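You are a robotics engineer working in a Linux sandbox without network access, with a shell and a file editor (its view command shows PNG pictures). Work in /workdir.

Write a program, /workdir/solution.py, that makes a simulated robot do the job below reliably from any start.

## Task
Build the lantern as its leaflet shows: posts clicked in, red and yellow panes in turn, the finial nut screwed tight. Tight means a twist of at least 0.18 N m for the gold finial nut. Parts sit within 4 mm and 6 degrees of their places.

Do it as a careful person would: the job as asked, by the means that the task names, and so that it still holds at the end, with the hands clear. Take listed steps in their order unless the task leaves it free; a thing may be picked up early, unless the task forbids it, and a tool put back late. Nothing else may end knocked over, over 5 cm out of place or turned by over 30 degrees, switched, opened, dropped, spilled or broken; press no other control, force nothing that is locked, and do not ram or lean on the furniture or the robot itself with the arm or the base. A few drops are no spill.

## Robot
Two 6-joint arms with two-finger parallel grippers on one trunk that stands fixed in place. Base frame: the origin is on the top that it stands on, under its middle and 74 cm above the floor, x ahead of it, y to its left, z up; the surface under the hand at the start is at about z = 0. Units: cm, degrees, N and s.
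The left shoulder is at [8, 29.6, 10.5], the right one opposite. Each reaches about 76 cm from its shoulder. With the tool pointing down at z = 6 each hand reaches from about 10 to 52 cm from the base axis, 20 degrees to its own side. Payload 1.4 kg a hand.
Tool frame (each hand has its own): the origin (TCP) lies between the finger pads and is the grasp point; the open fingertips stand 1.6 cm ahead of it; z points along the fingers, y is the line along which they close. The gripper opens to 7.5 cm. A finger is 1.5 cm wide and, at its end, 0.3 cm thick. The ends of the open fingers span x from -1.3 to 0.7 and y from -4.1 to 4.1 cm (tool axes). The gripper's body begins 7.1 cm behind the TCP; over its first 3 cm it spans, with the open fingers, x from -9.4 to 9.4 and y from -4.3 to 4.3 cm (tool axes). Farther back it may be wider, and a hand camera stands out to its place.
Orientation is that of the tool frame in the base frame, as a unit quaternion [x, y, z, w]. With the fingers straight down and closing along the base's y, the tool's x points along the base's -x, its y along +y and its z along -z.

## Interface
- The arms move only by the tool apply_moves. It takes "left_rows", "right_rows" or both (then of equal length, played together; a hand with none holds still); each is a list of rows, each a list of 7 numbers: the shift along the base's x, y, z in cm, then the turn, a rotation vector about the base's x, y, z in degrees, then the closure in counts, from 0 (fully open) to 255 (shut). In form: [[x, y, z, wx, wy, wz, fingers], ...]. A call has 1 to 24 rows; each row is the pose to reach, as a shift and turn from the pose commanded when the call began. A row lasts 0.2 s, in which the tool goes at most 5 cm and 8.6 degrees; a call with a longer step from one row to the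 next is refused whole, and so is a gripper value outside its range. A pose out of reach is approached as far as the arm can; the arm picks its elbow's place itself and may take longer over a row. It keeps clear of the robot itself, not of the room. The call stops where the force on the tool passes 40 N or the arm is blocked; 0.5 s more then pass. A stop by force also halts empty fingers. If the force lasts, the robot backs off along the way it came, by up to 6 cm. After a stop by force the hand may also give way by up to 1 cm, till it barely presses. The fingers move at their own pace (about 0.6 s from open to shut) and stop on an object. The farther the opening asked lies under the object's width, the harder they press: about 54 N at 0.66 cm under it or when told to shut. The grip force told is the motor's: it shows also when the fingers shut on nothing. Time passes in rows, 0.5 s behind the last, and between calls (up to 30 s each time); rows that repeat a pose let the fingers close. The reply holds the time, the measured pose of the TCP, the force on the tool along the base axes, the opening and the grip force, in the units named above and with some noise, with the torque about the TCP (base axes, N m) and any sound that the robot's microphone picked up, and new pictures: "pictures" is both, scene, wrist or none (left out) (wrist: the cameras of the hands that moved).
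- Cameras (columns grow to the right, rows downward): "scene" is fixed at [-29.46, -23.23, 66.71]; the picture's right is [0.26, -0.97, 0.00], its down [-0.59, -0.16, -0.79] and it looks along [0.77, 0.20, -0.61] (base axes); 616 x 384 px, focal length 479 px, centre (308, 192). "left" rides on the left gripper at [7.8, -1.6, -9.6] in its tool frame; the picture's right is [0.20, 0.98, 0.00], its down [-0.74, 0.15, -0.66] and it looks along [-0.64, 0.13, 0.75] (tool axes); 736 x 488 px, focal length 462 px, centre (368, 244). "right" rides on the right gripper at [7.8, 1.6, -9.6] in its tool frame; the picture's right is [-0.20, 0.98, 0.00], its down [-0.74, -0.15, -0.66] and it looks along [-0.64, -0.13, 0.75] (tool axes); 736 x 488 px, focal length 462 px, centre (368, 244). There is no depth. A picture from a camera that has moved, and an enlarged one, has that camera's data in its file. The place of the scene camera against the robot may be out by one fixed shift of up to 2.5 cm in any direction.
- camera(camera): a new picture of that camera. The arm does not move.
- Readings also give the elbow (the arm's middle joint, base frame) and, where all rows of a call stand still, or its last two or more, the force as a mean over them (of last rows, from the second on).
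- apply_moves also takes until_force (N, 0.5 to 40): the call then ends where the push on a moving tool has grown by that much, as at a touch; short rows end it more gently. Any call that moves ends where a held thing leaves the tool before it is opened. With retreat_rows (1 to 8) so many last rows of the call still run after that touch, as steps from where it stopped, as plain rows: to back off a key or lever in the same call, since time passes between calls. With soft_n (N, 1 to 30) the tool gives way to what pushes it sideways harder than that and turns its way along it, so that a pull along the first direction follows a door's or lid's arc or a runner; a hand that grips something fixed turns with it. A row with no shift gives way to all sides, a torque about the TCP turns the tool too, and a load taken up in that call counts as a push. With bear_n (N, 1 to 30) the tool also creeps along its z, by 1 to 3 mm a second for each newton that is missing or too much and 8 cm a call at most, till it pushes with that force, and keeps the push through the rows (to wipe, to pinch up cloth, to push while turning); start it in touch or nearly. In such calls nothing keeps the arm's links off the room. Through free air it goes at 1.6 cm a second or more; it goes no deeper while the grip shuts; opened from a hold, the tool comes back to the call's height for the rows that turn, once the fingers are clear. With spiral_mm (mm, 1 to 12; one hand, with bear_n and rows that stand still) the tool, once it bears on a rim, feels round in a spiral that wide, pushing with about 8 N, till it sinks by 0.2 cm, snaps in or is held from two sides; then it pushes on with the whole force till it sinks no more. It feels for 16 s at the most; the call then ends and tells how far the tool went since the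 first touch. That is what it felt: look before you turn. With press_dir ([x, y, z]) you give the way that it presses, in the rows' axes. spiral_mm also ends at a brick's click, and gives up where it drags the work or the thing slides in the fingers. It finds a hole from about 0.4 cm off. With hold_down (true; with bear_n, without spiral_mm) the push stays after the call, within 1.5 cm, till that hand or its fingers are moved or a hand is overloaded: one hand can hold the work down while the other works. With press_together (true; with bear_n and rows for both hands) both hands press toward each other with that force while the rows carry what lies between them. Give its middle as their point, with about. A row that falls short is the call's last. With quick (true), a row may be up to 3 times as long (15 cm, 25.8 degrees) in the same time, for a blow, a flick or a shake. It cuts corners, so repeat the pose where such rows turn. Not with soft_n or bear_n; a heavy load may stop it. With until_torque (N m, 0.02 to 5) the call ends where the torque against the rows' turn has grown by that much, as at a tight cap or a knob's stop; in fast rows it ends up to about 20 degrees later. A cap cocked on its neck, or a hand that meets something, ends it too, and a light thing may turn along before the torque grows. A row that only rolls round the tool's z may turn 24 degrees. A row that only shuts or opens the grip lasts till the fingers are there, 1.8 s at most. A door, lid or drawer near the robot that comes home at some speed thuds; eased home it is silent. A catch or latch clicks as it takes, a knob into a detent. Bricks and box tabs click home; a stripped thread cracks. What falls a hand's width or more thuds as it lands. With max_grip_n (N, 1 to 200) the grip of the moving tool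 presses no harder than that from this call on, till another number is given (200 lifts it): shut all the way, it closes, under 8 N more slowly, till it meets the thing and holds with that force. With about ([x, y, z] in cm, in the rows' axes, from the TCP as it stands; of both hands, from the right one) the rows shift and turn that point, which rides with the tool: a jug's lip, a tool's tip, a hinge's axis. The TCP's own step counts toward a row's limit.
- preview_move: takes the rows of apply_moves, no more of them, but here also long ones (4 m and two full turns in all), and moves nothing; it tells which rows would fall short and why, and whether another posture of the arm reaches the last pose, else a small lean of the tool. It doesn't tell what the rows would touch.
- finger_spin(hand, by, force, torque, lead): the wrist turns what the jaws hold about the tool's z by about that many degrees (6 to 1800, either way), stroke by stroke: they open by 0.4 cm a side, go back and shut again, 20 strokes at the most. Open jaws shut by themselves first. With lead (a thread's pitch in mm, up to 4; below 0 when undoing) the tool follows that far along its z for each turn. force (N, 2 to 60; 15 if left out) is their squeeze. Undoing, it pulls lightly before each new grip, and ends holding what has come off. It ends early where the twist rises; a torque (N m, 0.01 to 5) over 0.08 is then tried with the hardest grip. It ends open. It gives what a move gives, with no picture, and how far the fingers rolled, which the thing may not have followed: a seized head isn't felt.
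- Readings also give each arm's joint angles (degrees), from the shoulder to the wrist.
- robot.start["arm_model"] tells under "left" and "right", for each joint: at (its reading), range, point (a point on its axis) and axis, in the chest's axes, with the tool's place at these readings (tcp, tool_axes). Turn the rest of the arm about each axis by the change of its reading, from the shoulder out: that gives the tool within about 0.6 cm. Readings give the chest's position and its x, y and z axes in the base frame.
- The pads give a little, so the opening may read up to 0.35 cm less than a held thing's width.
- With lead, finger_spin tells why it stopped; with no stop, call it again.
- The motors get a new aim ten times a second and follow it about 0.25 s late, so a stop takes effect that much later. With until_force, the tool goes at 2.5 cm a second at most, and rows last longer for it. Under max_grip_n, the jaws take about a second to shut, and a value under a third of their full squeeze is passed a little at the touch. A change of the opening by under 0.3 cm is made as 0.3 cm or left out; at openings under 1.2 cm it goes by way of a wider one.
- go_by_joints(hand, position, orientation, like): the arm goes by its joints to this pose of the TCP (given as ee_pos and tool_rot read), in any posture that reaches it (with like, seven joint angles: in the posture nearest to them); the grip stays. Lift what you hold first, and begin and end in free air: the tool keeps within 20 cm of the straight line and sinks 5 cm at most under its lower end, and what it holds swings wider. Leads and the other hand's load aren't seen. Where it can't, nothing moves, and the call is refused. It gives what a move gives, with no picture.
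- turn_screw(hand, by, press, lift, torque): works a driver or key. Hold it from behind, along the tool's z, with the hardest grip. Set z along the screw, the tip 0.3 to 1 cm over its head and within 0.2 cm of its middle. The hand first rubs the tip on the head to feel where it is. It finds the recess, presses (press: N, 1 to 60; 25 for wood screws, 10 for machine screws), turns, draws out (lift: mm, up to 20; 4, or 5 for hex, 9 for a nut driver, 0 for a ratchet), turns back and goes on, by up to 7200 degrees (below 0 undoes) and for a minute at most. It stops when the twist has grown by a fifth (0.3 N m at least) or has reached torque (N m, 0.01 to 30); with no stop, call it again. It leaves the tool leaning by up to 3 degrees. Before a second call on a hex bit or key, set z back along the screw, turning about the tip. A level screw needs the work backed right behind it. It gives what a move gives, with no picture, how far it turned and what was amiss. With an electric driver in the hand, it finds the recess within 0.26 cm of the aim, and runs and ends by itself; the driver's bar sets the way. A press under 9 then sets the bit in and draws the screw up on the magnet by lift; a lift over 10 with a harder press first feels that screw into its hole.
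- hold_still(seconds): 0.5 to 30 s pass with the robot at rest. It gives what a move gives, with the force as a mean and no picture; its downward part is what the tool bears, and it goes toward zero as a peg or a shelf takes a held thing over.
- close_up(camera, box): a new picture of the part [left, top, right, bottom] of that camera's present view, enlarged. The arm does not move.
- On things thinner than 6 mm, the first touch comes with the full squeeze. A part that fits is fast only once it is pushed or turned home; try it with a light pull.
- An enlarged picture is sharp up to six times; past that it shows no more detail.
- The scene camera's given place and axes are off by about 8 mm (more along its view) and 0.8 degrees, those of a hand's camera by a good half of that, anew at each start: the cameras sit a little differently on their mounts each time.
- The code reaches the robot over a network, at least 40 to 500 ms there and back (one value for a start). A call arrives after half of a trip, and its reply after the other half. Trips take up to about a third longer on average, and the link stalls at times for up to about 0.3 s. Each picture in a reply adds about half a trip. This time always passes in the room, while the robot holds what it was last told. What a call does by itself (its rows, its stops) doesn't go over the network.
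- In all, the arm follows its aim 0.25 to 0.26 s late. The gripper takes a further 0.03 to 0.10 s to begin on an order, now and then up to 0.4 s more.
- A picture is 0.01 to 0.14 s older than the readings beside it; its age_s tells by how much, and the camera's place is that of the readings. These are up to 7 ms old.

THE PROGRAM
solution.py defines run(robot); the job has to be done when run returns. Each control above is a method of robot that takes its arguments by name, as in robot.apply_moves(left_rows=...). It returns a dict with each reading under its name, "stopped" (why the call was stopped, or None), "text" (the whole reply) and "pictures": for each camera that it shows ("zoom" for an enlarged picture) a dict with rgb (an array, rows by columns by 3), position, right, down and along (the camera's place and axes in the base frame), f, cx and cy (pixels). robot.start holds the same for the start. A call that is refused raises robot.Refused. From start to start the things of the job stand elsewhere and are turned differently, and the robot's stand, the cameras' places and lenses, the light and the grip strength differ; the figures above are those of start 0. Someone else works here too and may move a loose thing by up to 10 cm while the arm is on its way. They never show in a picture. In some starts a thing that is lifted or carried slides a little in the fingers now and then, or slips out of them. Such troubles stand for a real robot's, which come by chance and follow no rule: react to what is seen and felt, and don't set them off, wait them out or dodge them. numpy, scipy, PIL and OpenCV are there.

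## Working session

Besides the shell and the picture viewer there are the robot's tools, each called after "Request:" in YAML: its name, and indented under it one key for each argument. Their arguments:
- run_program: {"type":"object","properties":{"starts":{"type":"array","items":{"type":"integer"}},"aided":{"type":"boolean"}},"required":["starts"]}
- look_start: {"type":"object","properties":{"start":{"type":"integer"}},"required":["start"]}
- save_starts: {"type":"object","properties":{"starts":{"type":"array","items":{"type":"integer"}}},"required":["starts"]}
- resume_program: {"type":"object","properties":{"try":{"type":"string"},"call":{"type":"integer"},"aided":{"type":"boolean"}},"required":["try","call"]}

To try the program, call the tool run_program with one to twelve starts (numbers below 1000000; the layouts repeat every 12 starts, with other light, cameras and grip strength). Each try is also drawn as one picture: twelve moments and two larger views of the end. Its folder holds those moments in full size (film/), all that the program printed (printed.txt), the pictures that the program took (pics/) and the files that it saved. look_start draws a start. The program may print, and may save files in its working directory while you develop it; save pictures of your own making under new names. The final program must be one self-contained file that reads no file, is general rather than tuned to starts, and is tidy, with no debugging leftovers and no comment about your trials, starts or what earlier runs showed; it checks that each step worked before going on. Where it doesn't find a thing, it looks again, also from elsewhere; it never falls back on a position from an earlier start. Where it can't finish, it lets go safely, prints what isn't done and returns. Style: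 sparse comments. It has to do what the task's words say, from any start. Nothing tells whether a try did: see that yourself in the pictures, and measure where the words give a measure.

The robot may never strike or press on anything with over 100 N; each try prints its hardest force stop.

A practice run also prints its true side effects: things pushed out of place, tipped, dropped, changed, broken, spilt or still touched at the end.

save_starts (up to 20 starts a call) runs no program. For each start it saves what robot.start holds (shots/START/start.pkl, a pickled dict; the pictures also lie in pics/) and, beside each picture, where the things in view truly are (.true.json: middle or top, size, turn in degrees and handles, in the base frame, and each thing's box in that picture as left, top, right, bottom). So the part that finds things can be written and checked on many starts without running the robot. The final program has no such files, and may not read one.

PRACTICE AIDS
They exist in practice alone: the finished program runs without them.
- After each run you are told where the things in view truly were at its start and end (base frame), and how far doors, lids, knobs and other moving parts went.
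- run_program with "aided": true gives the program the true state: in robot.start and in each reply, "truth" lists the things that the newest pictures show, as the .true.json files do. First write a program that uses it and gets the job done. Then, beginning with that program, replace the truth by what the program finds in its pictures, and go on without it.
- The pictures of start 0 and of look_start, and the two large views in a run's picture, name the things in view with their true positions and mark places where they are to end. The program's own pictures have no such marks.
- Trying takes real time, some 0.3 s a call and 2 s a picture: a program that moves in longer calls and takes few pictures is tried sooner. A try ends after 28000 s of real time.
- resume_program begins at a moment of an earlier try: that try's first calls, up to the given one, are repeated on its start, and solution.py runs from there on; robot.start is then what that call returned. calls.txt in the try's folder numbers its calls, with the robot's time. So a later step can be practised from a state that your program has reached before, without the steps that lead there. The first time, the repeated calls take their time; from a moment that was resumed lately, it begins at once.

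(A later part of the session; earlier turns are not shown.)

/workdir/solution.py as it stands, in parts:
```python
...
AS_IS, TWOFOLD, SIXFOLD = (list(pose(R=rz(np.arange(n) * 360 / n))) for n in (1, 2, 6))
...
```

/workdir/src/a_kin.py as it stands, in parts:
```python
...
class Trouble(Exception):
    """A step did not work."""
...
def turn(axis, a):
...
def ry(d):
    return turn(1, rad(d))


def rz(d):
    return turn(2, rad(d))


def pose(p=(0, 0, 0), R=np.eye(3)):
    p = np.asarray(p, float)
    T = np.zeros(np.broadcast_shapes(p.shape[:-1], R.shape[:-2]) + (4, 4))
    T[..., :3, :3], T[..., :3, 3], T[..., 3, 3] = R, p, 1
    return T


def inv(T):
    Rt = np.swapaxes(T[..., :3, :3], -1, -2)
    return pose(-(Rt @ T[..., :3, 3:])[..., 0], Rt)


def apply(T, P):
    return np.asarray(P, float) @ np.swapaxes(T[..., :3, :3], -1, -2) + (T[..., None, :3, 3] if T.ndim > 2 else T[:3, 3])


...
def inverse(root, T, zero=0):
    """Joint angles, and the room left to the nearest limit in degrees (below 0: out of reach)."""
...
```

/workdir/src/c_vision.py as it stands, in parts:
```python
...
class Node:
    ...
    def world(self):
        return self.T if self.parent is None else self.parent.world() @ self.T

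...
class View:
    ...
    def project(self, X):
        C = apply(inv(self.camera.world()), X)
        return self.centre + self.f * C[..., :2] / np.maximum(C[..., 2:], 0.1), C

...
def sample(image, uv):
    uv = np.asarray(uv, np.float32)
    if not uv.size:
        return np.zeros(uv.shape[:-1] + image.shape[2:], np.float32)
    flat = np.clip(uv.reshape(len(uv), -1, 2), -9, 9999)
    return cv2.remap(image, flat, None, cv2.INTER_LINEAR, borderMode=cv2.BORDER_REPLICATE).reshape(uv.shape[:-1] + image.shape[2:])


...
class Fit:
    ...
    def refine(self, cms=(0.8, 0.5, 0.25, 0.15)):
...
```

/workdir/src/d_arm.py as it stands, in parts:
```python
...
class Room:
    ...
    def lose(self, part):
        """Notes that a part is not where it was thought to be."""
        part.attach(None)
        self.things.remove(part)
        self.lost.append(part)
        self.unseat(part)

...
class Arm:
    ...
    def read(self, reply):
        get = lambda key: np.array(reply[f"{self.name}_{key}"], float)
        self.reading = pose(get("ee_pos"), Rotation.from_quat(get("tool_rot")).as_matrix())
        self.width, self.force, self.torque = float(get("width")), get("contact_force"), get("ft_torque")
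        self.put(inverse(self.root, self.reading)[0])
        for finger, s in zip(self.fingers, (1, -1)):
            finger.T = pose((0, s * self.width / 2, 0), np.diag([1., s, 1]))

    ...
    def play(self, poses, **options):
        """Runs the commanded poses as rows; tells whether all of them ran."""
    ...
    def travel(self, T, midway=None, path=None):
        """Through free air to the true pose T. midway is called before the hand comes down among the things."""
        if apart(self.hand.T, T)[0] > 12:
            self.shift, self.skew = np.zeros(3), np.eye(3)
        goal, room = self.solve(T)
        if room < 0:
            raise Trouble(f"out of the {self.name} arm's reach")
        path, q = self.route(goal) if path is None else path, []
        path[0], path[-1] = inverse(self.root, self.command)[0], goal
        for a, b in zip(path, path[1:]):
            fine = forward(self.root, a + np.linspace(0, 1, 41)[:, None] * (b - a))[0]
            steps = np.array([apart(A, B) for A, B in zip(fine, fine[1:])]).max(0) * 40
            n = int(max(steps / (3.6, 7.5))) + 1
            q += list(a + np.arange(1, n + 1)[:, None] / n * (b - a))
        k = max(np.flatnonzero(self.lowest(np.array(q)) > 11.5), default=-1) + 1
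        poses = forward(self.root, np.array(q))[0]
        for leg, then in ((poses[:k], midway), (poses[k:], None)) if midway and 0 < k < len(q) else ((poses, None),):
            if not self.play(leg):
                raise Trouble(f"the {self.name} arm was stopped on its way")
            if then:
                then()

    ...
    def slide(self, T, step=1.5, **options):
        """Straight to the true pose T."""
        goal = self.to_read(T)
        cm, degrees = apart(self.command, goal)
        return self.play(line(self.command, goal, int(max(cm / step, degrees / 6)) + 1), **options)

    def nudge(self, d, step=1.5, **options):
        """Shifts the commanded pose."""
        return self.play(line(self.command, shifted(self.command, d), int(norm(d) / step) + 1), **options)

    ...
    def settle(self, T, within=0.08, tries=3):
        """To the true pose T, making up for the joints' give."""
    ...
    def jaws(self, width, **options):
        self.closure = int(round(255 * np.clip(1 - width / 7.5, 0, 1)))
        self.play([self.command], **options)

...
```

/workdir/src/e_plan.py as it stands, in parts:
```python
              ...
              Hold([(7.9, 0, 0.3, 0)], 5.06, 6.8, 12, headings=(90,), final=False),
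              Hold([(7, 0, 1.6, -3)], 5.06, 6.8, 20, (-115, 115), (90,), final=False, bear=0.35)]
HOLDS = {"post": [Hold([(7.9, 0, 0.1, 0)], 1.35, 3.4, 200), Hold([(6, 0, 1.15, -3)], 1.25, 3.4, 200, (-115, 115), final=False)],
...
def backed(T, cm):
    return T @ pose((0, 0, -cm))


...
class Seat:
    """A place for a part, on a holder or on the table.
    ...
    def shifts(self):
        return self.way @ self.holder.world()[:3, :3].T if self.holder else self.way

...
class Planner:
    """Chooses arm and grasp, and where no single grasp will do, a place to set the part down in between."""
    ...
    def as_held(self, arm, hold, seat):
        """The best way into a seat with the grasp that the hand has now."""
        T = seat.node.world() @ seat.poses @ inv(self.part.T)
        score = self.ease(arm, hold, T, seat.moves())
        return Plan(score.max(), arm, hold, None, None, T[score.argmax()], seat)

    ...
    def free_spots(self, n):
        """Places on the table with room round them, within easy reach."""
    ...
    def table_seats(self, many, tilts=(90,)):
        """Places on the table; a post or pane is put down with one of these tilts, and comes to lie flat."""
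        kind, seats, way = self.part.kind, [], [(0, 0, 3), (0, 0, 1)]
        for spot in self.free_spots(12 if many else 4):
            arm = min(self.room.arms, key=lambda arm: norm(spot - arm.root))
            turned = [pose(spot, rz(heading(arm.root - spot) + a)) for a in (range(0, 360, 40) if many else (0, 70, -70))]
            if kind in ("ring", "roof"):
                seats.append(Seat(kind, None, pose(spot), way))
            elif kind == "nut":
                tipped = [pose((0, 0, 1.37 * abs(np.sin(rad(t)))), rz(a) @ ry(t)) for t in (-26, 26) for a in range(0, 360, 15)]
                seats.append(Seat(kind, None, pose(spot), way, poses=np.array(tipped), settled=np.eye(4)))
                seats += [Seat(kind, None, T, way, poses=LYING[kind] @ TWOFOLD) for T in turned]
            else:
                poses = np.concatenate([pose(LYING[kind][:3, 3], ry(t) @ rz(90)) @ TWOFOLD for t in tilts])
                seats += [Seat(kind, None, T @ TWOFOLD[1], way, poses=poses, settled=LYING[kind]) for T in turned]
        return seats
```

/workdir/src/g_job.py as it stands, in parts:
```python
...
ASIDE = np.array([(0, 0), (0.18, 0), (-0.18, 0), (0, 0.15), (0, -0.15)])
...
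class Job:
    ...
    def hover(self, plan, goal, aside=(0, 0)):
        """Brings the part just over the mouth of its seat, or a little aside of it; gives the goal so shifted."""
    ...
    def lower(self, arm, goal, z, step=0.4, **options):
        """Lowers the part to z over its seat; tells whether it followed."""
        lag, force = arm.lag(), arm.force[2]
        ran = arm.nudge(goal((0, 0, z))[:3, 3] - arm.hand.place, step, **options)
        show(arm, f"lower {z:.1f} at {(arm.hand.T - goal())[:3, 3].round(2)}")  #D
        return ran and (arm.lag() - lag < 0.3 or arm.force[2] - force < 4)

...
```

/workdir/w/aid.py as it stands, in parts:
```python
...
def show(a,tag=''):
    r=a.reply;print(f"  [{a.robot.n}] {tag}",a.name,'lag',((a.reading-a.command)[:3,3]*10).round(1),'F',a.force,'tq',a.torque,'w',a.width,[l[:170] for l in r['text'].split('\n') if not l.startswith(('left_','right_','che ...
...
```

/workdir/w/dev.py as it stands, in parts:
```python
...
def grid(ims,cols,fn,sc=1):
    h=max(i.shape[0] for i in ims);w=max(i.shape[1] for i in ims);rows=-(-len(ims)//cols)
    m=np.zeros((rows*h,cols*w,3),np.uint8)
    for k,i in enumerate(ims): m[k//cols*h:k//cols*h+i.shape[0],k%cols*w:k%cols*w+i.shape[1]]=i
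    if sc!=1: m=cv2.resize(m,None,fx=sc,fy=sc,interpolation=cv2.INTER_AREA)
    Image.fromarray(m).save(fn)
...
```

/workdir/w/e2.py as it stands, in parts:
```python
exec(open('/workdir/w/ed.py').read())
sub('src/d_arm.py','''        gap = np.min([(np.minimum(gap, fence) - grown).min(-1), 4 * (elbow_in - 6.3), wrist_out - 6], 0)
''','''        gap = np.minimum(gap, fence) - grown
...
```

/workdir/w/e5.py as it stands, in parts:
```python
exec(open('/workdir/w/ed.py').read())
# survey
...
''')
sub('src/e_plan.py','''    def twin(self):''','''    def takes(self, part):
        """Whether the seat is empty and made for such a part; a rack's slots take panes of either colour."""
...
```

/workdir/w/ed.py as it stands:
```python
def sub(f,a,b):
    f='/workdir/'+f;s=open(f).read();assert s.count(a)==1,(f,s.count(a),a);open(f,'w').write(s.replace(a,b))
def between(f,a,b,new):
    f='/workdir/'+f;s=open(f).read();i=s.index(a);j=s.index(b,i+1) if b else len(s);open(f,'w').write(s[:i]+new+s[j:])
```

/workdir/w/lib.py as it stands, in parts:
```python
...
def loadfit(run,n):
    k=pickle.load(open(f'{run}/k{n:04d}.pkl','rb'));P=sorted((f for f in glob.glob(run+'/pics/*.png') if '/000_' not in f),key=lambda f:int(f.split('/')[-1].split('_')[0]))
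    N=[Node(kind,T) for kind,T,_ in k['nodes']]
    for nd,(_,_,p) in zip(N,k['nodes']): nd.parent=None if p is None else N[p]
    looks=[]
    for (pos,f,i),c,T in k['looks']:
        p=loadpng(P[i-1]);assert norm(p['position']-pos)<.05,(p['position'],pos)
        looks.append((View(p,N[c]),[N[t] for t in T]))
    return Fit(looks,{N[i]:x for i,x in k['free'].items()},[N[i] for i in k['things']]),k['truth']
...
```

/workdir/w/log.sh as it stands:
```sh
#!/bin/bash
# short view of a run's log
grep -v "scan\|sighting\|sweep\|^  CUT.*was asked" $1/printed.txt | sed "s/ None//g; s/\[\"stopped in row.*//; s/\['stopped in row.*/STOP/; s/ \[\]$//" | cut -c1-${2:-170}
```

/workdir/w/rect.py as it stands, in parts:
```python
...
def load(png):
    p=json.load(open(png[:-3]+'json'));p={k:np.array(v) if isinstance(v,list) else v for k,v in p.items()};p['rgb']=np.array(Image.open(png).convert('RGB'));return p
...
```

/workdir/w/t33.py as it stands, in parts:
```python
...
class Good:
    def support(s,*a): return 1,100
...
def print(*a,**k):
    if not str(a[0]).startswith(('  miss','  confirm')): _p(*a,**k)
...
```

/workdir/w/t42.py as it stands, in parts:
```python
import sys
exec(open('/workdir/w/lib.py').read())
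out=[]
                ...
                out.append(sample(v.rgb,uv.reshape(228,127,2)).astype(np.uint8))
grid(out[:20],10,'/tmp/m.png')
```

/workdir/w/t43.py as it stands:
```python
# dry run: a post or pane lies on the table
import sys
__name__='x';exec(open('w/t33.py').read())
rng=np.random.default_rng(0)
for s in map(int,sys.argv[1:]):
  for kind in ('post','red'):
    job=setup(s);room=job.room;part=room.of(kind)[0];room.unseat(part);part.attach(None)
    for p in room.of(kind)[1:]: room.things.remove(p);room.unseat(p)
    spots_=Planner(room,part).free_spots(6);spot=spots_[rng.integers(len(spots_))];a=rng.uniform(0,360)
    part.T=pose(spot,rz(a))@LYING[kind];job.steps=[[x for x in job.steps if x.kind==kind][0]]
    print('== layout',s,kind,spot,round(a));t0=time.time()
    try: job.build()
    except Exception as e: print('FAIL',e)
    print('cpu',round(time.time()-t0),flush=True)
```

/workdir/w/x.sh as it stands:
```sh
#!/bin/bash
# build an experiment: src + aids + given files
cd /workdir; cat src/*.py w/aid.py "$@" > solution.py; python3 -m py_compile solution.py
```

```bash
cd /workdir && python3 - <<'E'
exec(open('/workdir/w/ed.py').read())
sub('src/e_plan.py','pose(LYING[kind][:3, 3], ry(t) @ rz(90)) @ TWOFOLD','pose(LYING[kind][:3, 3], ry(t - 90) @ LYING[kind][:3, :3]) @ TWOFOLD')
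sub('src/e_plan.py','[(7, 0, 1.6, -3)]','[(7.9, 0, 1.6, -3)]')
E
sed -i 's/    try: job.build()/    try: job.advance(job.steps[0]);job.advance(job.steps[0]);job.steps[0].part or job.advance(job.steps[0])/' w/t43.py
time timeout 500 python3 w/t43.py 2 4 11 0 7 2>&1 | grep -v watch | uniq -c | cut -c1-200
```

```text
      1 == layout 2 post [ 42. -20.   0.] 97
      1 POST DETOUR [40.  8.  0.] -4.1 right lean 20.0 20.0
      1 POST DETOUR [42.1 17.5  0.8] 1.2 left lean 30.0 60.0
      1 POST  [ 24.4 -13.7   1.4] 12.4 left lean 20.0 20.0
      1 cpu 40
      1 == layout 2 red [ 34. -18.   0.] 15
      1 FAIL no way to grasp the red and bring it in
      1 cpu 7
      1 == layout 4 post [14.  8.  0.] 293
      1 POST DETOUR [26.3 13.6  0.8] 0.2 right lean 30.0 60.0
      1 POST  [22.9 -3.4  1.4] 12.9 left lean 10.0 10.0
      1 cpu 18
      1 == layout 4 red [14.  8.  0.] 329
      1 RED DETOUR [22.  6.  0.] -14.9 right lean 0.0 0.0
      1 RED DETOUR [ 44.9 -32.8   0.5] -13.8 right lean 25.0 65.0
      1 RED  [ 20.7 -16.2   1.1] 7.7 right lean 10.0 10.0
      1 cpu 18
      1 == layout 11 post [ 48. -22.   0.] 263
      1 POST DETOUR [ 22. -20.   0.] -3.0 right lean 10.0 0.0
      1 POST DETOUR [20.   1.   0.8] 1.6 left lean 40.0 50.0
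      1 POST  [43.  -8.7  1.4] 12.8 right lean 15.0 15.0
      1 cpu 39
      1 == layout 11 red [ 48. -22.   0.] 196
      1 RED DETOUR [12. -6.  0.] -4.8 right lean 40.0 40.0
      1 RED DETOUR [ 34.5 -13.1   1.1] -1.9 right lean 25.0 65.0
      1 RED  [ 34.5 -13.1   1.1] 11.5 right lean 20.0 20.0
      1 cpu 14
      1 == layout 0 post [ 44. -28.   0.] 294
      1 POST DETOUR [26.  0.  0.] -4.6 right lean 20.0 20.0
      1 POST DETOUR [17.3 -5.4  0.8] 0.4 left lean 30.0 60.0
      1 POST  [39.4 -7.9  1.4] 12.8 right lean 15.0 15.0
      1 cpu 36
      1 == layout 0 red [40.  4.  0.] 1
      1 FAIL no way to grasp the red and bring it in
      1 cpu 6
      1 == layout 7 post [42. 28.  0.] 12
      1 POST DETOUR [16.  8.  0.] -3.5 left lean 10.0 10.0
      1 POST DETOUR [27.  15.4  0.8] 1.6 right lean 40.0 50.0
      1 POST  [ 32.  -18.2   1.4] 12.1 right lean 25.0 25.0
      1 cpu 38
      1 == layout 7 red [32.  6.  0.] 263
      1 RED DETOUR [ 26. -28.   0.] -4.2 right lean 10.0 10.0
      1 RED DETOUR [ 41.7 -36.1   0.5] 0.2 right lean 25.0 65.0
      1 RED  [ 25.7 -11.    1.1] 8.3 right lean 10.0 10.0
      1 cpu 16
real	3m53.494s
user	3m53.559s
sys	0m0.368s
```

```bash
cd /workdir && cat w/x8.py; cat > w/x9.py <<'E'
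_seats=lantern_seats
def lantern_seats(base,arms):
    S=_seats(base,arms);return [S[7],S[1],S[8]]
_enter=Job.enter;DONE=set()
def enter(self,plan,goal):
    arm,seat=plan.arm,plan.seat
    if seat.kind=='red' and 'sweep' not in DONE:
        DONE.add('sweep');R=seat.node.world()[:3,:2]
        for d,sp in [((0,0),0),((0,.12),0),((0,-.12),0),((0,.22),0),((0,-.22),0),((.18,0),0),((-.18,0),0),((.3,0),0),((-.3,0),0),((0,.35),1),((.4,0),1),((-.3,-.3),1)]:
            self.hover(plan,goal);off=R@d;aimed=lambda e=(0,0,0):goal(off+e)
            arm.settle(aimed(seat.shifts()[-1]),.05,3);print('OFFSET',d,'at',((arm.hand.T-goal())[:3,3]@R).round(2))
            if sp:
                arm.nudge((0,0,-.4));arm.play([arm.command]*2,bear_n=6,spiral_mm=5,press_dir=[0,0,-1]);show(arm,'spiral');arm.command=arm.reading.copy()
            else: self.lower(arm,aimed,.7,.3)
            print('   RESULT',d,'z',(arm.hand.T-goal())[2,3].round(2),'at',((arm.hand.T-goal())[:3,3]@R).round(2))
            arm.slide(goal(seat.shifts()[-1]),.5)
    return _enter(self,plan,goal)
Job.enter=enter
_put=Job.put
def put(self,part,plan):
    if part.kind not in DONE and 'sweep' in DONE:
        DONE.add(part.kind);arm=plan.arm;P=Planner(self.room,part)
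        best=max((P.as_held(arm,plan.hold,Seat(part.kind,None,pose(s+(0,0,3)),[(0,0,1)],poses=pose(R=rz(np.arange(0,360,30))@turn(0,.12)))) for s in P.free_spots(3)),key=lambda p:p.score)
        arm.travel(best.place);print('DROP',part.kind,part.place);arm.jaws(4);arm.held=None;self.room.lose(part)
        self.robot.hold_still(seconds=2);arm.slide(backed(arm.hand.T,4))
        raise Trouble('test drop')
    return _put(self,part,plan)
Job.put=put
E
w/x.sh w/x6.py w/x9.py; cat w/x6.py
```

```text
_ls=lantern_seats
def lantern_seats(base,arms):
    s=_ls(base,arms);return [s[1],s[3],s[5],s[-2],s[-1]]
_enter=Job.enter
def enter(job,plan,goal):
    global ASIDE
    if plan.seat.kind=='roof':
        keep_=ASIDE
        for a in [(0.2,0),(-0.15,0.1),(0,-0.3)]:
            ASIDE=[a];print('TEST',a)
            try:
                _enter(job,plan,goal);peek(job,'in');plan.arm.slide(goal(plan.seat.shifts()[-1]),0.5)
            except Trouble as t: print(t);peek(job,'out')
        ASIDE=keep_
    return _enter(job,plan,goal)
Job.enter=enter
class Done(BaseException): pass
_run=run
def run(robot):
    robot=Tap(robot)
    try:
        if 'STATE' in globals():
            job=loads(zlib.decompress(base64.b64decode(STATE)),robot);robot.n=STATE_N
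            fresh=globals().get('upgrade');fresh and fresh(job)
            job.build()
        else: _run(robot)
    except Done: pass
    except Exception: traceback.print_exc()
    print('cpu',round(time.process_time()),'calls',robot.n,'pics',robot.pics,'t',robot.last['time'])
def peek(job,tag): pass
def nut_hook(*a): pass
```

Request:
run_program:
  starts: [28]
  aided: true

```text
start 28: the program ran to its end; ended at 641 s after 381 calls; force stops 0; side effects: none; picture: runs/026_start28/film.png
truly, at the start (base frame, cm): lantern base middle [23.4, -10.6, 7.2], turned 94.0 degrees; red lantern pane middle [29.9, -33.0, 5.1], turned -89.0 degrees; yellow lantern pane middle [30.0, -41.6, 5.1], turned -89.0 degrees; red lantern pane middle [37.5, -41.5, 5.1], turned -89.0 degrees; yellow lantern pane middle [37.4, -32.9, 5.1], turned -89.0 degrees; red lantern pane middle [44.9, -32.8, 5.1], turned -89.0 degrees; yellow lantern pane middle [45.0, -41.4, 5.1], turned -89.0 degrees; ring light middle [49.8, 14.5, 2.2], turned -154.0 degrees; lantern roof middle [47.8, -15.4, 1.9], turned -100.0 degrees; lantern post middle [26.4, 20.6, 5.3], turned -91.0 degrees; lantern post middle [26.3, 13.6, 5.3], turned -91.0 degrees; lantern post middle [33.4, 20.4, 5.3], turned -91.0 degrees; lantern post middle [33.3, 13.4, 5.3], turned -91.0 degrees; lantern post middle [40.4, 20.3, 5.3], turned -91.0 degrees; lantern post middle [40.3, 13.3, 5.3], turned -91.0 degrees; gold finial nut middle [44.3, 2.8, 1.3], turned 176.0 degrees
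truly, at the end (base frame, cm): lantern base middle [23.4, -10.6, 7.2], turned 94.0 degrees; red lantern pane middle [24.9, -25.0, 0.2], turned -89.0 degrees; yellow lantern pane middle [30.0, -41.6, 5.1], turned -89.0 degrees; red lantern pane middle [16.9, -11.0, 5.7], turned 94.0 degrees; red lantern pane middle [26.9, -15.7, 5.7], turned 34.0 degrees; ring light middle [49.8, 14.5, 2.2], turned -154.0 degrees; lantern roof middle [47.8, -15.4, 1.9], turned -100.0 degrees; lantern post middle [26.4, 20.6, 5.3], turned -91.0 degrees; lantern post middle [26.3, 13.6, 5.3], turned -91.0 degrees; lantern post middle [10.3, 7.7, 0.7], turned -85.0 degrees; lantern post middle [29.4, -6.5, 5.9], turned -126.0 degrees; lantern post middle [40.4, 20.3, 5.3], turned -91.0 degrees; lantern post middle [40.3, 13.3, 5.3], turned -91.0 degrees; gold finial nut middle [44.3, 2.8, 1.3], turned 176.0 degrees; fork carton middle [31.0, 29.4, 2.8], turned -90.0 degrees; short gold divider middle [31.0, 33.4, 1.8], turned 0.0 degrees
 0.94:288 all 0.93:357 | 0.93:376 all 0.95:461 palm(1.6,0.0) palm(0.2,0.1) base(0.3,0.0)
  confirm post [ 0.9  96.41] 0.07 0.3 ([-0.0, -0.4, 0.0], [29.4, -6.5, 5.9], -126.0, 0)
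CHECKPOINT 286 t=455
RED  [ 26.8 -16.1   1.1] 11.0 right lean 10.0 10.0
  [291] fix pane rack: 1.00:82 all 0.98:274 palm(0.9,0.9) pane rack(0.1,0.1)
  [294] fix pane rack: 0.99:73 all 0.99:280 palm(0.7,0.1) pane rack(0.4,0.2)
  [297] closed right lag [-1.4 -6.  -2. ] F [-3.7  1.1 -0.6] tq [0.02 0.03 0.02] w 0.32 []
DROP red [ 33.45 -24.67   2.7 ]
Setback: test drop
  sweep 1441 [0.13 0.28 0.54]
  review base 0.87 [0.2 0.2] [1.  0.6]
  review pane rack 0.92 [0.  0.1] [0.9 0.9 1.  1. ]
  review post rack 0.93 [0.1 0.1] [0.9 1.  0.9 0.8]
  review roof 0.94 [0.1 0. ] []
  review ring 0.87 [0.2 1.2] []
  review nut 0.88 [0.1 1.1] []
  review post 0.84 [0.1 0.1] []
  print 129 34
  print 36 130
  scan red 0.79 [ 25.  -25.5] [0.94 0.84]
CHECKPOINT 324 t=531
RED  [ 26.7 -16.2   1.1] 9.7 right lean 20.0 20.0
  [327] fix pane rack: 0.99:75 all 0.95:292 palm(2.1,0.6) pane rack(0.2,0.1)
  [330] fix pane rack: 0.99:64 all 0.97:292 palm(0.3,0.1) pane rack(0.1,0.1)
  [333] closed right lag [-1.8 -6.6 -1.9] F [3.4 0.3 1.2] tq [-0.01  0.05 -0.02] w 0.32 []
  watch 566 14.5 [[13.  8. 24.]] [-45. -11. 121.  16. -54. -38.]
  [340] fix base: 0.94:265/0.99:71 all 0.95:398 | 0.84:206/1.00:50 all 0.89:339 palm(3.0,0.2) palm(2.5,0.2) red(3.1,0.6) base(0.3,0.0)
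  [348] fix base: 0.89:327/0.97:70 all 0.91:462 | 0.94:191/1.00:51 all 0.95:325 palm(0.9,0.1) palm(0.8,0.0) red(0.6,0.4) base(0.5,0.0)
  miss [0.16 0.43] ([-0.2, -0.4, 0.0], [26.9, -15.9, 7.4], 34.0, 0) ([-0.2, -0.3, -0.1], [23.4, -10.6, 7.2], 94.0, 0)
  [351] lower 0.7 at [-0.05 -0.03  0.89] right lag [-2.6 -7.1 -1.2] F [1.8 0.5 1.7] tq [-0.08  0.05  0.  ] w 0.32 []
  [352] lower -0.1 at [-0.08 -0.02 -0.  ] right lag [-3.4 -7.2 -0.7] F [ 0.4 -0.8  6.7] tq [-0.14  0.24  0.09] w 0.32 []
  [356] fix base: 0.85:277 all 0.89:399 | 0.84:186 all 0.88:310 palm(1.1,0.3) palm(0.8,0.1) base(0.1,0.1)
  confirm red [  0.99 103.47] 0.03 0.2 ([-0.2, -0.5, -0.1], [26.9, -15.7, 5.7], 34.0, 0)
  sweep 1382 [0.12 0.25 0.46]
  review base 0.88 [0.2 0.1] [1.  0.6]
  review pane rack 0.96 [0.1 0.3] [1.  0.9 1. ]
  review post rack 0.92 [0.2 0.2] [0.9 0.9 0.9 0.9]
  review roof 0.89 [0.1 0.1] []
  review ring 0.89 [0.3 4.3] []
  review nut 0.87 [0.1 0.5] []
  review post 0.79 [0.1 0.2] []
  review red 0.9 [0.1 0. ] []
The lantern is built.
cpu 31 calls 381 pics 94 t 641.2
```

```bash
cd /workdir && grep -E "OFFSET|RESULT|lower|spiral|DROP|scan post|Setback" runs/026_start28/printed.txt | cut -c1-330 | head -70
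```

```text
  scan post rack 0.36 [33.5 16.5] [0.91]
OFFSET (0, 0) at [ 0.01 -0.02]
  [72] lower 0.7 at [-0.07 -0.    0.65] right lag [-0.6 -0.6 -0.3] F [1.1 1.4 1.6] tq [-0.02  0.02  0.01] w 0.32 []
   RESULT (0, 0) z 0.65 at [-0.   -0.07]
OFFSET (0, 0.12) at [0.05 0.11]
  [83] lower 0.7 at [-0.02  0.01  0.72] right lag [-0.3 -0.9  0.3] F [1. 1. 2.] tq [-0.08  0.01 -0.04] w 0.32 []
   RESULT (0, 0.12) z 0.72 at [-0.01  0.1 ]
OFFSET (0, -0.12) at [ 0.07 -0.07]
  [92] lower 0.7 at [-0.01 -0.11  1.2 ] right lag [-0.6 -1.2  3.9] F [-0.6  0.2 20.2] tq [-0.6   0.02  0.03] w 0.32 []
   RESULT (0, -0.12) z 1.2 at [ 0.11 -0.14]
OFFSET (0, 0.22) at [-0.03  0.28]
  [103] lower 0.7 at [-0.09 -0.08  1.26] right lag [-1.1 -0.6  4.7] F [-0.6 -1.2 19.7] tq [-0.63  0.01 -0.02] w 0.32 []
   RESULT (0, 0.22) z 1.26 at [0.07 0.13]
OFFSET (0, -0.22) at [-0.01 -0.2 ]
  [113] lower 0.7 at [-0.05 -0.15  1.29] right lag [-0.8 -1.4  4.5] F [-0.5  0.  19.5] tq [-0.63  0.04 -0.01] w 0.32 []
   RESULT (0, -0.22) z 1.29 at [ 0.14 -0.28]
OFFSET (0.18, 0) at [ 0.17 -0.08]
  [124] lower 0.7 at [0.01 0.07 0.86] right lag [-1.4 -0.3  0.4] F [-0.5  0.8  1.2] tq [-0.07  0.05  0.02] w 0.32 []
   RESULT (0.18, 0) z 0.86 at [0.11 0.02]
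OFFSET (-0.18, 0) at [-0.21 -0.03]
  [133] lower 0.7 at [-0.05  0.07  1.18] right lag [-2.  -0.4  3.6] F [-0.9 -3.8 17.4] tq [0.05 0.1  0.03] w 0.32 []
   RESULT (-0.18, 0) z 1.18 at [-0.25 -0.05]
OFFSET (0.3, 0) at [0.34 0.04]
  [145] lower 0.7 at [-0.19  0.06  1.16] right lag [-0.9  1.6  4.1] F [-0.1 -0.6 19.7] tq [-0.65  0.01  0.04] w 0.32 []
   RESULT (0.3, 0) z 1.16 at [ 0.23 -0.19]
OFFSET (-0.3, 0) at [-0.27  0.02]
  [159] lower 0.7 at [-0.11  0.09  1.19] right lag [-1.4 -0.8  3.3] F [ 1.7 -5.3 19.4] tq [0.   0.08 0.06] w 0.32 []
   RESULT (-0.3, 0) z 1.19 at [-0.4  -0.11]
OFFSET (0, 0.35) at [-0.06  0.23]
  [171] spiral right lag [-7.1  0.5 -2.8] F [-0.9 -3.6  9.8] tq [-0.24 -0.17 -0.03] w 0.32 ['the right tool went since the first touch: [-0.46, 0.08, -0.03]']
   RESULT (0, 0.35) z 1.41 at [-0.18 -0.35]
OFFSET (0.4, 0) at [0.37 0.  ]
  [184] spiral right lag [0. 0. 0.] F [0.3 0.5 1. ] tq [-0.01 -0.02 -0.01] w 0.32 ['the right tool went since the first touch: [0.24, 0.45, -1.5]', 'stopped in row 2 (right hand): it sank and bears again, or is held from two sides; the commanded pose is now the measured one']
   RESULT (0.4, 0) z 0.02 at [-0.02  0.12]
OFFSET (-0.3, -0.3) at [-0.32 -0.37]
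  [196] spiral right lag [ 1.7 -8.6 -4.3] F [2.  3.5 2. ] tq [ 0.06 -0.03  0.01] w 0.32 ['the right tool went since the first touch: [0.25, -0.65, -0.39]']
   RESULT (-0.3, -0.3) z 1.17 at [ 0.42 -0.16]
  [203] lower 0.7 at [-0.04  0.01  0.56] right lag [-3.2 -7.3 -2.4] F [ 1.2 -0.6  0.7] tq [-0.02  0.03  0.02] w 0.32 []
  [204] lower -0.1 at [-0.02  0.02  0.04] right lag [-3.4 -7.  -1.5] F [ 0.  -0.5  3.2] tq [-0.18  0.01  0.03] w 0.32 []
DROP post [15.8   8.01  3.17]
Setback: test drop
  scan post 0.62 [10.5  8. ] [0.86 0.71]
  [275] lower 0.4 at [-0.07  0.01  0.44] left lag [ 2.   0.1 -0.6] F [ 2.8 -2.9  0.5] tq [ 0.    0.03 -0.03] w 1.26 []
  [276] lower -0.1 at [0.05 0.02 0.22] left lag [2.5 0.3 2.1] F [ 3.2 -4.8  6.3] tq [0.09 0.01 0.02] w 1.26 []
DROP red [ 33.45 -24.67   2.7 ]
Setback: test drop
  [351] lower 0.7 at [-0.05 -0.03  0.89] right lag [-2.6 -7.1 -1.2] F [1.8 0.5 1.7] tq [-0.08  0.05  0.  ] w 0.32 []
  [352] lower -0.1 at [-0.08 -0.02 -0.  ] right lag [-3.4 -7.2 -0.7] F [ 0.4 -0.8  6.7] tq [-0.14  0.24  0.09] w 0.32 []
```

```bash
cd /workdir
python3 - <<'E'
exec(open('/workdir/w/ed.py').read())
sub('src/d_arm.py','''        path[0], path[-1] = inverse(self.root, self.command)[0], goal
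''','''        path[0], path[-1], self.command = self.q, goal, self.reading.copy()
''')
E
cat > w/x9.py <<'E'
_seats=lantern_seats
def lantern_seats(base,arms):
    S=_seats(base,arms);return [S[1],S[7],S[10]]
DONE=set()
_choose=Job.choose
def choose(self,seat):
    if seat.kind not in DONE: return _choose(self,seat)
    of=self.room.of;mine=[p for p in of(seat.kind) if p not in self.keepers]
    self.room.of=lambda *k:mine
    try: return _choose(self,seat)
    finally: del self.room.of
Job.choose=choose
_put=Job.put
def put(self,part,plan):
    if part.kind not in DONE:
        self.keepers=[p for p in self.room.of(part.kind) if p is not part]
        DONE.add(part.kind);arm=plan.arm;P=Planner(self.room,part)
        best=max((P.as_held(arm,plan.hold,Seat(part.kind,None,pose(s+(0,0,3)),[(0,0,1)],poses=pose(R=rz(np.arange(0,360,30))@turn(0,.12)))) for s in P.free_spots(2)),key=lambda p:p.score)
        arm.travel(best.place);print('DROP',part.kind,part.place);arm.jaws(4);arm.held=None;self.room.lose(part)
        self.robot.hold_still(seconds=2);arm.slide(backed(arm.hand.T,4))
        raise Trouble('test drop')
    return _put(self,part,plan)
Job.put=put
E
w/x.sh w/x6.py w/x9.py
```

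```text
(no output)
```

Request:
run_program:
  starts: [31]
  aided: true

```text
start 31: the program ran to its end; ended at 1640 s after 845 calls; force stops 1, the hardest at 44 N; side effects: none; picture: runs/027_start31/film.png
truly, at the start (base frame, cm): lantern base middle [32.0, -11.0, 7.2], turned -90.0 degrees; red lantern pane middle [36.1, -26.1, 5.1], turned -102.0 degrees; yellow lantern pane middle [34.3, -34.5, 5.1], turned -102.0 degrees; red lantern pane middle [41.7, -36.1, 5.1], turned -102.0 degrees; yellow lantern pane middle [43.5, -27.7, 5.1], turned -102.0 degrees; red lantern pane middle [50.8, -29.3, 5.1], turned -102.0 degrees; yellow lantern pane middle [49.0, -37.7, 5.1], turned -102.0 degrees; ring light middle [16.7, -4.5, 2.2], turned 152.0 degrees; lantern roof middle [50.7, -10.6, 1.9], turned -90.0 degrees; lantern post middle [29.2, 22.1, 5.3], turned -108.0 degrees; lantern post middle [27.0, 15.5, 5.3], turned -108.0 degrees; lantern post middle [35.8, 19.9, 5.3], turned -108.0 degrees; lantern post middle [33.6, 13.3, 5.3], turned -108.0 degrees; lantern post middle [42.5, 17.7, 5.3], turned -108.0 degrees; lantern post middle [40.2, 11.1, 5.3], turned -108.0 degrees; gold finial nut middle [54.6, 17.9, 1.3], turned -147.0 degrees
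truly, at the end (base frame, cm): lantern base middle [32.0, -11.0, 7.2], turned -90.0 degrees; red lantern pane middle [25.7, -11.0, 5.7], turned -90.0 degrees; yellow lantern pane middle [28.8, -16.6, 5.7], turned 150.0 degrees; red lantern pane middle [41.7, -36.1, 5.1], turned -102.0 degrees; yellow lantern pane middle [43.5, -27.7, 5.1], turned -102.0 degrees; red lantern pane middle [50.8, -29.3, 5.1], turned -102.0 degrees; yellow lantern pane middle [49.0, -37.7, 5.1], turned -102.0 degrees; ring light middle [16.7, -4.6, 2.2], turned 152.0 degrees; lantern roof middle [50.7, -10.6, 1.9], turned -90.0 degrees; lantern post middle [29.2, 22.1, 5.3], turned -108.0 degrees; lantern post middle [27.0, 15.5, 5.3], turned -108.0 degrees; lantern post middle [35.8, 19.9, 5.3], turned -108.0 degrees; lantern post middle [33.6, 13.3, 5.3], turned -108.0 degrees; lantern post middle [38.2, -7.4, 5.9], turned 113.0 degrees; lantern post middle [40.2, 11.1, 5.3], turned -108.0 degrees; gold finial nut middle [54.6, 17.9, 1.3], turned -147.0 degrees
palm(0.6,0.1) pane rack(0.1,0.1)
  [780] closed right lag [ 0.1 -0.4  0.7] F [-2.4  0.5 -0.5] tq [-0.02  0.02  0.  ] w 0.33 []
  watch 524 14.4 [[42.  8. 20.]] [-40.  -2. 114.  19. -37. 107.]
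  [785] fix base: 0.96:246/0.99:67 all 0.97:315 | 0.89:222/0.98:61 all 0.90:353 palm(1.4,0.6) palm(1.4,0.3) yellow(0.9,0.1) base(0.2,0.1)
  [789] fix base: 0.87:284/0.92:65 all 0.89:393 | 0.91:199/1.00:55 all 0.94:328 palm(0.4,0.1) palm(0.3,0.1) yellow(1.5,0.3) base(0.1,0.0)
  miss [0.14 0.15] ([-0.1, 0.3, -0.1], [28.8, -16.5, 7.5], 150.0, 180) ([-0.3, 0.3, -0.1], [32.0, -11.0, 7.2], -90.0, 0)
  [793] lower 0.7 at [-0.24 -0.06  1.31] right lag [-1.9 -1.1  7.4] F [ 1.3 -0.4 21.3] tq [-0.06  0.19  0.  ] w 0.33 []
  [798] fix base: 0.92:285/0.94:63 all 0.93:390 | 0.90:198/1.00:55 all 0.93:329 palm(0.6,0.1) palm(0.3,0.0) yellow(0.2,0.1) base(0.2,0.1)
  miss [0.03 0.47] ([-0.2, 0.2, -0.1], [28.9, -16.4, 7.6], 150.0, 179) ([-0.3, 0.3, -0.1], [32.0, -11.0, 7.2], -90.0, 0)
  [802] lower 0.7 at [-0.18 -0.07  1.34] right lag [-1.3 -0.5  7.1] F [ 0.8  1.1 18.9] tq [-0.14  0.16 -0.01] w 0.33 []
  [807] fix base: 0.89:285/0.93:65 all 0.91:395 | 0.89:198/1.00:55 all 0.92:329 palm(0.3,0.0) palm(0.2,0.1) yellow(0.2,0.1) base(0.1,0.0)
  miss [0.06 0.51] ([-0.1, 0.2, -0.1], [28.8, -16.4, 7.6], 150.0, 179) ([-0.3, 0.3, -0.1], [32.0, -11.0, 7.2], -90.0, 0)
  [809] lower 0.7 at [ 0.02 -0.01  1.32] right lag [-1.8 -0.2  7.7] F [ 0.5 -1.  19.5] tq [ 0.02  0.26 -0.01] w 0.33 []
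  [813] fix base: 0.88:282/0.89:45 all 0.89:372 | 0.89:198/1.00:55 all 0.92:329 palm(0.2,0.1) palm(0.1,0.0) yellow(0.5,0.4) base(0.1,0.0)
  miss [0.08 0.34] ([-0.2, 0.2, -0.1], [28.8, -16.4, 7.7], 150.0, 180) ([-0.3, 0.3, -0.1], [32.0, -11.0, 7.2], -90.0, 0)
  [816] lower 0.7 at [-0.    0.01  0.77] right lag [-2.   0.5  2.4] F [-1.2  0.7  0.9] tq [0.02 0.05 0.  ] w 0.33 []
  [817] lower -0.1 at [ 0.01  0.01 -0.02] right lag [-1.8  0.6  2.7] F [-1.3 -0.3  2.1] tq [ 0.    0.06 -0.02] w 0.33 []
  [821] fix base: 0.87:244 all 0.90:350 | 0.75:206 all 0.83:334 palm(0.7,0.2) palm(0.5,0.2) base(0.1,0.0)
  confirm yellow [  1.   106.08] 0.22 3.2 ([-0.2, 0.2, -0.1], [28.8, -16.6, 5.7], 150.0, 177)
  sweep 1117 [0.12 0.29 1.  ]
  review base 0.92 [0.  0.1] [0.9 1.  1. ]
  review pane rack 0.96 [0.1 0.1] [0.9 0.9 1.  1. ]
  review post rack 0.92 [0.1 0.2] [0.9 0.9 1.  0.9 0.8]
  review roof 0.92 [0.1 0.1] []
  review ring 0.77 [ 0.1 15.5] []
  review nut 0.81 [0.4 0.9] []
The lantern is built.
cpu 169 calls 845 pics 226 t 1640.0
```

```bash
cd /workdir; w/log.sh runs/027_start31 150 | grep -E "^(POST|RED|YELLOW|DROP|Setback|  CUT|Trace)|closed|confirm|print|lower 0\.[47]" | cut -c1-170; grep -E "scan (post|red|yellow) [0-9]" runs/027_start31/printed.txt
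```

```text
POST  [38.  -6.8  1.4] 12.1 left lean 25.0 25.0
  [57] closed left lag [ 0.5 -1.6 -0. ] F [-4.   1.6 -0.2] tq [ 0.01 -0.02  0.06] w 1.26
DROP post [24.15  5.83  3.28]
Setback: test drop
POST DETOUR [12.  2.  0.] -13.8 left lean 11.0 5.0
Setback: the post is not seen where it was
POST DETOUR [41.5 18.2  0.8] -11.5 right lean 35.0 55.0
  [145] closed right lag [2.4 1.2 7.4] F [-2.3 -1.5  6.1] tq [0.01 0.06 0.03] w 1.26
  [165] lower 0.4 at [0.05 0.03 0.78] right lag [-1.2  0.3  3.9] F [-0.9  0.6  2.2] tq [-0.08  0.01  0.01] w 1.26
  confirm post [ 0.93 59.65] 0.1 0.4 ([-0.8, 0.6, -0.0], [42.5, 17.6, 5.3], 135.0, 0)
POST  [37.9 -7.   1.4] 11.6 left lean 25.0 25.0
  [181] closed left lag [-1.7 -0.   0.4] F [1.4 0.6 1.7] tq [ 0.07  0.03 -0.02] w 1.26
  [197] lower 0.4 at [-0.01  0.03  0.58] left lag [-0.5  0.9  0.2] F [ 5.2 -4.3  0.6] tq [0.05 0.04 0.  ] w 1.26
  confirm post [ 0.78 84.96] 0.12 0.4 ([-0.3, 0.5, 0.0], [38.2, -7.4, 5.9], 113.0, 0)
RED  [ 25.4 -10.8   1.1] 11.6 right lean 15.0 15.0
  [217] closed right lag [ 0.6  0.6 -0.3] F [ 0.3 -0.5  0.5] tq [-0.02 -0.03 -0.03] w 0.33
DROP red [15.87  7.88  3.3 ]
Setback: test drop
  print 55 136
  print 136 54
RED DETOUR [24.  6.  0.] -5.4 right lean 0.0 0.0
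  [256] closed right lag [ 1.7 -1.6  3.3] F [1.8 4.2 6.8] tq [-0.13  0.17 -0.06] w 5.03
RED DETOUR [ 36.  -26.    0.5] -2.3 left lean 20.0 70.0
  [274] closed left lag [ 2.2 -0.9  4.4] F [-4.8  3.5  9.4] tq [-0.19  0.16 -0.12] w 5.03
  [289] lower 0.7 at [0.15 0.06 1.33] left lag [-0.5 -0.3  2.3] F [-0.7  3.2  1.2] tq [ 0.03 -0.01 -0.03] w 5.03
  [299] lower 0.7 at [ 0.14 -0.    1.31] left lag [0.5 0.5 4. ] F [ 1.4 -6.6  3.3] tq [ 0.12  0.16 -0.06] w 5.03
  [312] lower 0.7 at [ 0.03 -0.01  1.24] left lag [-0.5 -0.8  0.7] F [-0.4  0.1  1.5] tq [ 0.06  0.03 -0.02] w 5.03
  [321] lower 0.7 at [ 0.15 -0.    1.36] left lag [1.1 0.2 5.5] F [ 0.9 -5.6  3.6] tq [0.17 0.03 0.  ] w 5.03
  [329] lower 0.7 at [ 0.02 -0.    1.33] left lag [0.2 0.1 3.6] F [-0.3  3.9  2.4] tq [ 0.13  0.01 -0.02] w 5.03
Setback: the red does not go in
  [376] lower 0.7 at [0.   0.04 1.14] left lag [1.4 0.4 0.9] F [-2.5  6.8  1.1] tq [ 0.04  0.01 -0.01] w 5.03
  [385] lower 0.7 at [0.02 0.07 1.03] left lag [ 1.2 -0.5  5. ] F [-0.3 -0.5  3.2] tq [ 0.15  0.03 -0.03] w 5.03
  [393] lower 0.7 at [0.07 0.12 1.02] left lag [ 1.2 -1.   5.1] F [0.  0.  3.9] tq [ 0.13  0.01 -0.05] w 5.03
  [410] lower 0.7 at [0.03 0.07 1.06] left lag [ 0.9 -0.2  2.6] F [ 0.  -1.4  1.6] tq [ 0.07  0.06 -0.03] w 5.03
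  confirm red [  0.92 108.23] 0.34 0.3 ([-0.2, 0.2, -0.2], [36.5, -26.2, 5.0], -102.0, 5)
RED  [ 25.4 -10.7   1.1] 13.6 right lean 15.0 15.0
  [427] closed right lag [-0.8 -0.   2.3] F [-3.6  0.3  0.2] tq [ 0.02 -0.13  0.  ] w 0.33
  [444] lower 0.7 at [ 0.04 -0.    0.77] right lag [-0.2  1.4  1.6] F [1.6 2.3 2.6] tq [ 0.02  0.03 -0.03] w 0.33
  confirm red [  0.99 111.5 ] 0.06 0.2 ([-0.3, 0.2, -0.0], [25.7, -11.0, 5.7], -90.0, 0)
YELLOW  [ 28.6 -16.1   1.1] 10.6 right lean 10.0 10.0
  [459] closed right lag [-0.2 -0.4  1.2] F [-0.6  0.1 -0.1] tq [-0.03 -0.02  0.01] w 0.33
DROP yellow [23.99  6.14  3.22]
Setback: test drop
  print 98 73
  print 75 99
YELLOW DETOUR [ 20. -24.   0.] -4.6 left lean 30.0 30.0
  [499] closed left lag [-3.   3.8  3. ] F [-3.4 11.9 23.1] tq [-0.01  0.44 -0.2 ] w 5.03
  CUT left 503 q [-83.  47.  64.  43.  21. -40.] tcp [ 16.7  -21.42   2.1 ] cam [  6.37 -15.71   6.45] elbow [8.49, 8.9, 28.61] F [-0.9 -1.8 11. ] ["l
  CUT left 505 q [-84.  47.  64.  43.  21. -40.] tcp [ 16.3  -21.96   2.22] cam [  6.06 -16.09   6.56] elbow [8.41, 8.9, 28.61] F [-2.  -2.3  8.9] ['l
YELLOW DETOUR [ 28.7 -16.2   1.1] -0.2 right lean 25.0 65.0
  CUT right 514 q [ 89. -16. 142.  68. -22. -52.] tcp [ 15.64 -20.9    5.68] cam [ 16.87 -23.41  17.54] elbow [5.9, -35.2, 35.89] F [-0.8  0.1  1.2] [
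Setback: the hand was stopped near the yellow
YELLOW DETOUR [ 12. -12.   0.] -3.9 right lean 5.0 5.0
  [551] closed right lag [-1.9 -1.   3.1] F [ 3.2 -1.3 16.1] tq [-0.2   0.    0.18] w 5.03
YELLOW DETOUR [16.  8.  0.] -1.5 right lean 5.0 5.0
  [568] closed right lag [-0.8 -0.4  3.1] F [ 1.6 -4.7 13.7] tq [ 0.2   0.04 -0.03] w 5.03
YELLOW DETOUR [ 35.9 -25.9   0.5] -0.1 left lean 20.0 70.0
  [589] closed left lag [-0.7  4.6  6. ] F [ 4.1 -1.8 10.3] tq [ 0.03 -0.11  0.03] w 5.03
  [606] lower 0.7 at [0.17 0.08 1.41] left lag [0.6 0.3 7. ] F [ 0.2 -0.8  3.3] tq [ 0.17  0.06 -0.02] w 5.03
  [617] lower 0.7 at [0.08 0.09 1.32] left lag [-0.2 -0.8  5.1] F [ 1.2 -4.3  2. ] tq [ 0.11  0.03 -0.04] w 5.03
  [630] lower 0.7 at [0.16 0.07 1.24] left lag [0.6 0.4 9.6] F [-0.1 -3.1  4.4] tq [0.17 0.05 0.02] w 5.03
  [642] lower 0.7 at [0.04 0.16 1.29] left lag [-0.2  0.1  8.6] F [-0.8 -1.   4.3] tq [ 0.18  0.05 -0.05] w 5.03
  [648] lower 0.7 at [0.05 0.   1.21] left lag [-1.5 -0.8  8.3] F [-0.4  1.4  3.9] tq [0.14 0.1  0.  ] w 5.03
Setback: the red does not go in
YELLOW DETOUR [ 12. -12.   0.] -1.4 right lean 0.0 0.0
  [693] closed right lag [-0.2  0.3  2.1] F [-0.7 -3.   3.4] tq [-0.02  0.06 -0.02] w 5.03
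YELLOW DETOUR [32.  6.  0.] 0.4 right lean 35.0 35.0
  CUT right 708 q [ 38. -19. 146.  54.  33. -93.] tcp [ 14.86 -15.4    1.67] cam [ 21.45 -24.92   5.45] elbow [0.8, -34.0, 35.48] F [ 1.5 -4.7 15. ] [
  [709] closed right lag [1.4 2.2 0.8] F [ 6.3 -5.  20. ] tq [-0.14  0.21  0.12] w 5.03
YELLOW DETOUR [ 35.9 -25.9   0.5] -0.7 left lean 20.0 70.0
  [731] closed left lag [1.1 1.1 7.4] F [-5.7 -4.9 13.1] tq [0.43 0.34 0.23] w 5.03
  [744] lower 0.7 at [0.15 0.01 1.26] left lag [-0.3  0.7  4.8] F [ 0.2 -3.9  3.5] tq [ 0.08  0.05 -0.03] w 5.03
  [752] lower 0.7 at [0.24 0.18 1.42] left lag [1.1 1.2 7.9] F [ 0.6 -6.6  4. ] tq [ 0.14 -0.03  0.02] w 5.03
  [763] lower 0.7 at [-0.01 -0.    1.1 ] left lag [-1.2 -1.2  1.3] F [ 0.1 -3.   1.4] tq [ 0.01  0.08 -0.1 ] w 5.03
  confirm yellow [  0.89 106.41] 0.18 0.5 ([-0.2, 0.3, -0.1], [36.2, -26.0, 5.1], -102.0, 180)
YELLOW  [ 28.7 -16.2   1.1] 24.1 right lean 10.0 10.0
  [780] closed right lag [ 0.1 -0.4  0.7] F [-2.4  0.5 -0.5] tq [-0.02  0.02  0.  ] w 0.33
  [793] lower 0.7 at [-0.24 -0.06  1.31] right lag [-1.9 -1.1  7.4] F [ 1.3 -0.4 21.3] tq [-0.06  0.19  0.  ] w 0.33
  [802] lower 0.7 at [-0.18 -0.07  1.34] right lag [-1.3 -0.5  7.1] F [ 0.8  1.1 18.9] tq [-0.14  0.16 -0.01] w 0.33
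  [809] lower 0.7 at [ 0.02 -0.01  1.32] right lag [-1.8 -0.2  7.7] F [ 0.5 -1.  19.5] tq [ 0.02  0.26 -0.01] w 0.33
  [816] lower 0.7 at [-0.    0.01  0.77] right lag [-2.   0.5  2.4] F [-1.2  0.7  0.9] tq [0.02 0.05 0.  ] w 0.33
  confirm yellow [  1.   106.08] 0.22 3.2 ([-0.2, 0.2, -0.1], [28.8, -16.6, 5.7], 150.0, 177)
  scan post 0.62 [18.  6.] [0.55 0.51]
  scan post 0.41 [15.  6.] [0.46 0.35]
  scan post 0.37 [38. 26.] [0.14 0.14]
  scan post 0.37 [21.   5.5] [0.35 0.32]
  scan post 0.34 [ 66.5 -21.5] [0.12 0.07]
  scan post 0.64 [18.5  5.5] [0.87 0.65]
  scan post 0.7 [26.5  5. ] [0.87 0.67]
  scan red 0.68 [15.  2.] [0.93 0.83]
  scan yellow 0.82 [25.5  1.5] [0.89 0.79]
```

```bash
cd /workdir && cat > w/t45.py <<'E'
import sys
exec(open('/workdir/w/lib.py').read())
out=[];run='runs/027_start31'
for n in sorted(int(f[-8:-4]) for f in glob.glob(run+'/k*.pkl')):
    if n not in range(440,800): continue
    k=pickle.load(open(f'{run}/k{n:04d}.pkl','rb'))
    if not (490<n<500 or 545<n<570 or 455<n<460 or n in(785,789)): continue
    fit,truth=loadfit(run,n);fit.refine((0.5,0.25,0.15))
    for v,T in fit.looks:
        for t in T:
            if t.kind in('yellow',) and fit.support([t],v)[1]>45:
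                s=np.sign(apply(inv(t.world()),v.camera.place)[1])
                G=np.stack(np.meshgrid(-s*np.linspace(-2.53,2.53,127),[s*.195],np.linspace(9.1,0,228),indexing='ij'),-1)[:,0].transpose(1,0,2)
                uv,C=v.project(apply(t.world(),G.reshape(-1,3)))
                im=sample(v.rgb,uv.reshape(228,127,2)).astype(np.uint8);cv2.putText(im,str(n),(2,14),0,.5,(0,0,255));out.append(im)
grid(out[:20],10,'/tmp/m.png')
E
python3 w/t45.py; grep -n "CUT" runs/027_start31/printed.txt | cut -c1-420
```

```text
212:  CUT left 503 q [-83.  47.  64.  43.  21. -40.] tcp [ 16.7  -21.42   2.1 ] cam [  6.37 -15.71   6.45] elbow [8.49, 8.9, 28.61] F [-0.9 -1.8 11. ] ["left hand out of reach, approached as far as the arm can: row 5 (row 5: the arm would meet the robot's body; short by 0.3 cm and 0.0 degrees)", "left joints allow a turn about the tool's z of: [0.0, -10.0]"]
214:  CUT left 505 q [-84.  47.  64.  43.  21. -40.] tcp [ 16.3  -21.96   2.22] cam [  6.06 -16.09   6.56] elbow [8.41, 8.9, 28.61] F [-2.  -2.3  8.9] ['left hand out of reach, approached as far as the arm can: row 1 (row 1: the arm would meet the other arm; short by 1.1 cm and 0.0 degrees)', "left joints allow a turn about the tool's z of: [0.0, -50.0]"]
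219:  CUT right 514 q [ 89. -16. 142.  68. -22. -52.] tcp [ 15.64 -20.9    5.68] cam [ 16.87 -23.41  17.54] elbow [5.9, -35.2, 35.89] F [-0.8  0.1  1.2] ["right hand out of reach, approached as far as the arm can: row 1 (row 1: the arm would meet the robot's body; short by 1.1 cm and 0.0 degrees)", "right joints allow a turn about the tool's z of: [40.0, -20.0]"]
294:  CUT right 708 q [ 38. -19. 146.  54.  33. -93.] tcp [ 14.86 -15.4    1.67] cam [ 21.45 -24.92   5.45] elbow [0.8, -34.0, 35.48] F [ 1.5 -4.7 15. ] ["right joints allow a turn about the tool's z of: [60.0, -20.0]", 'stopped in row 1 (right hand): the force on the tool passed its limit at 44 N (the readings are from after the stop); the commanded pose is now the measured one']
```

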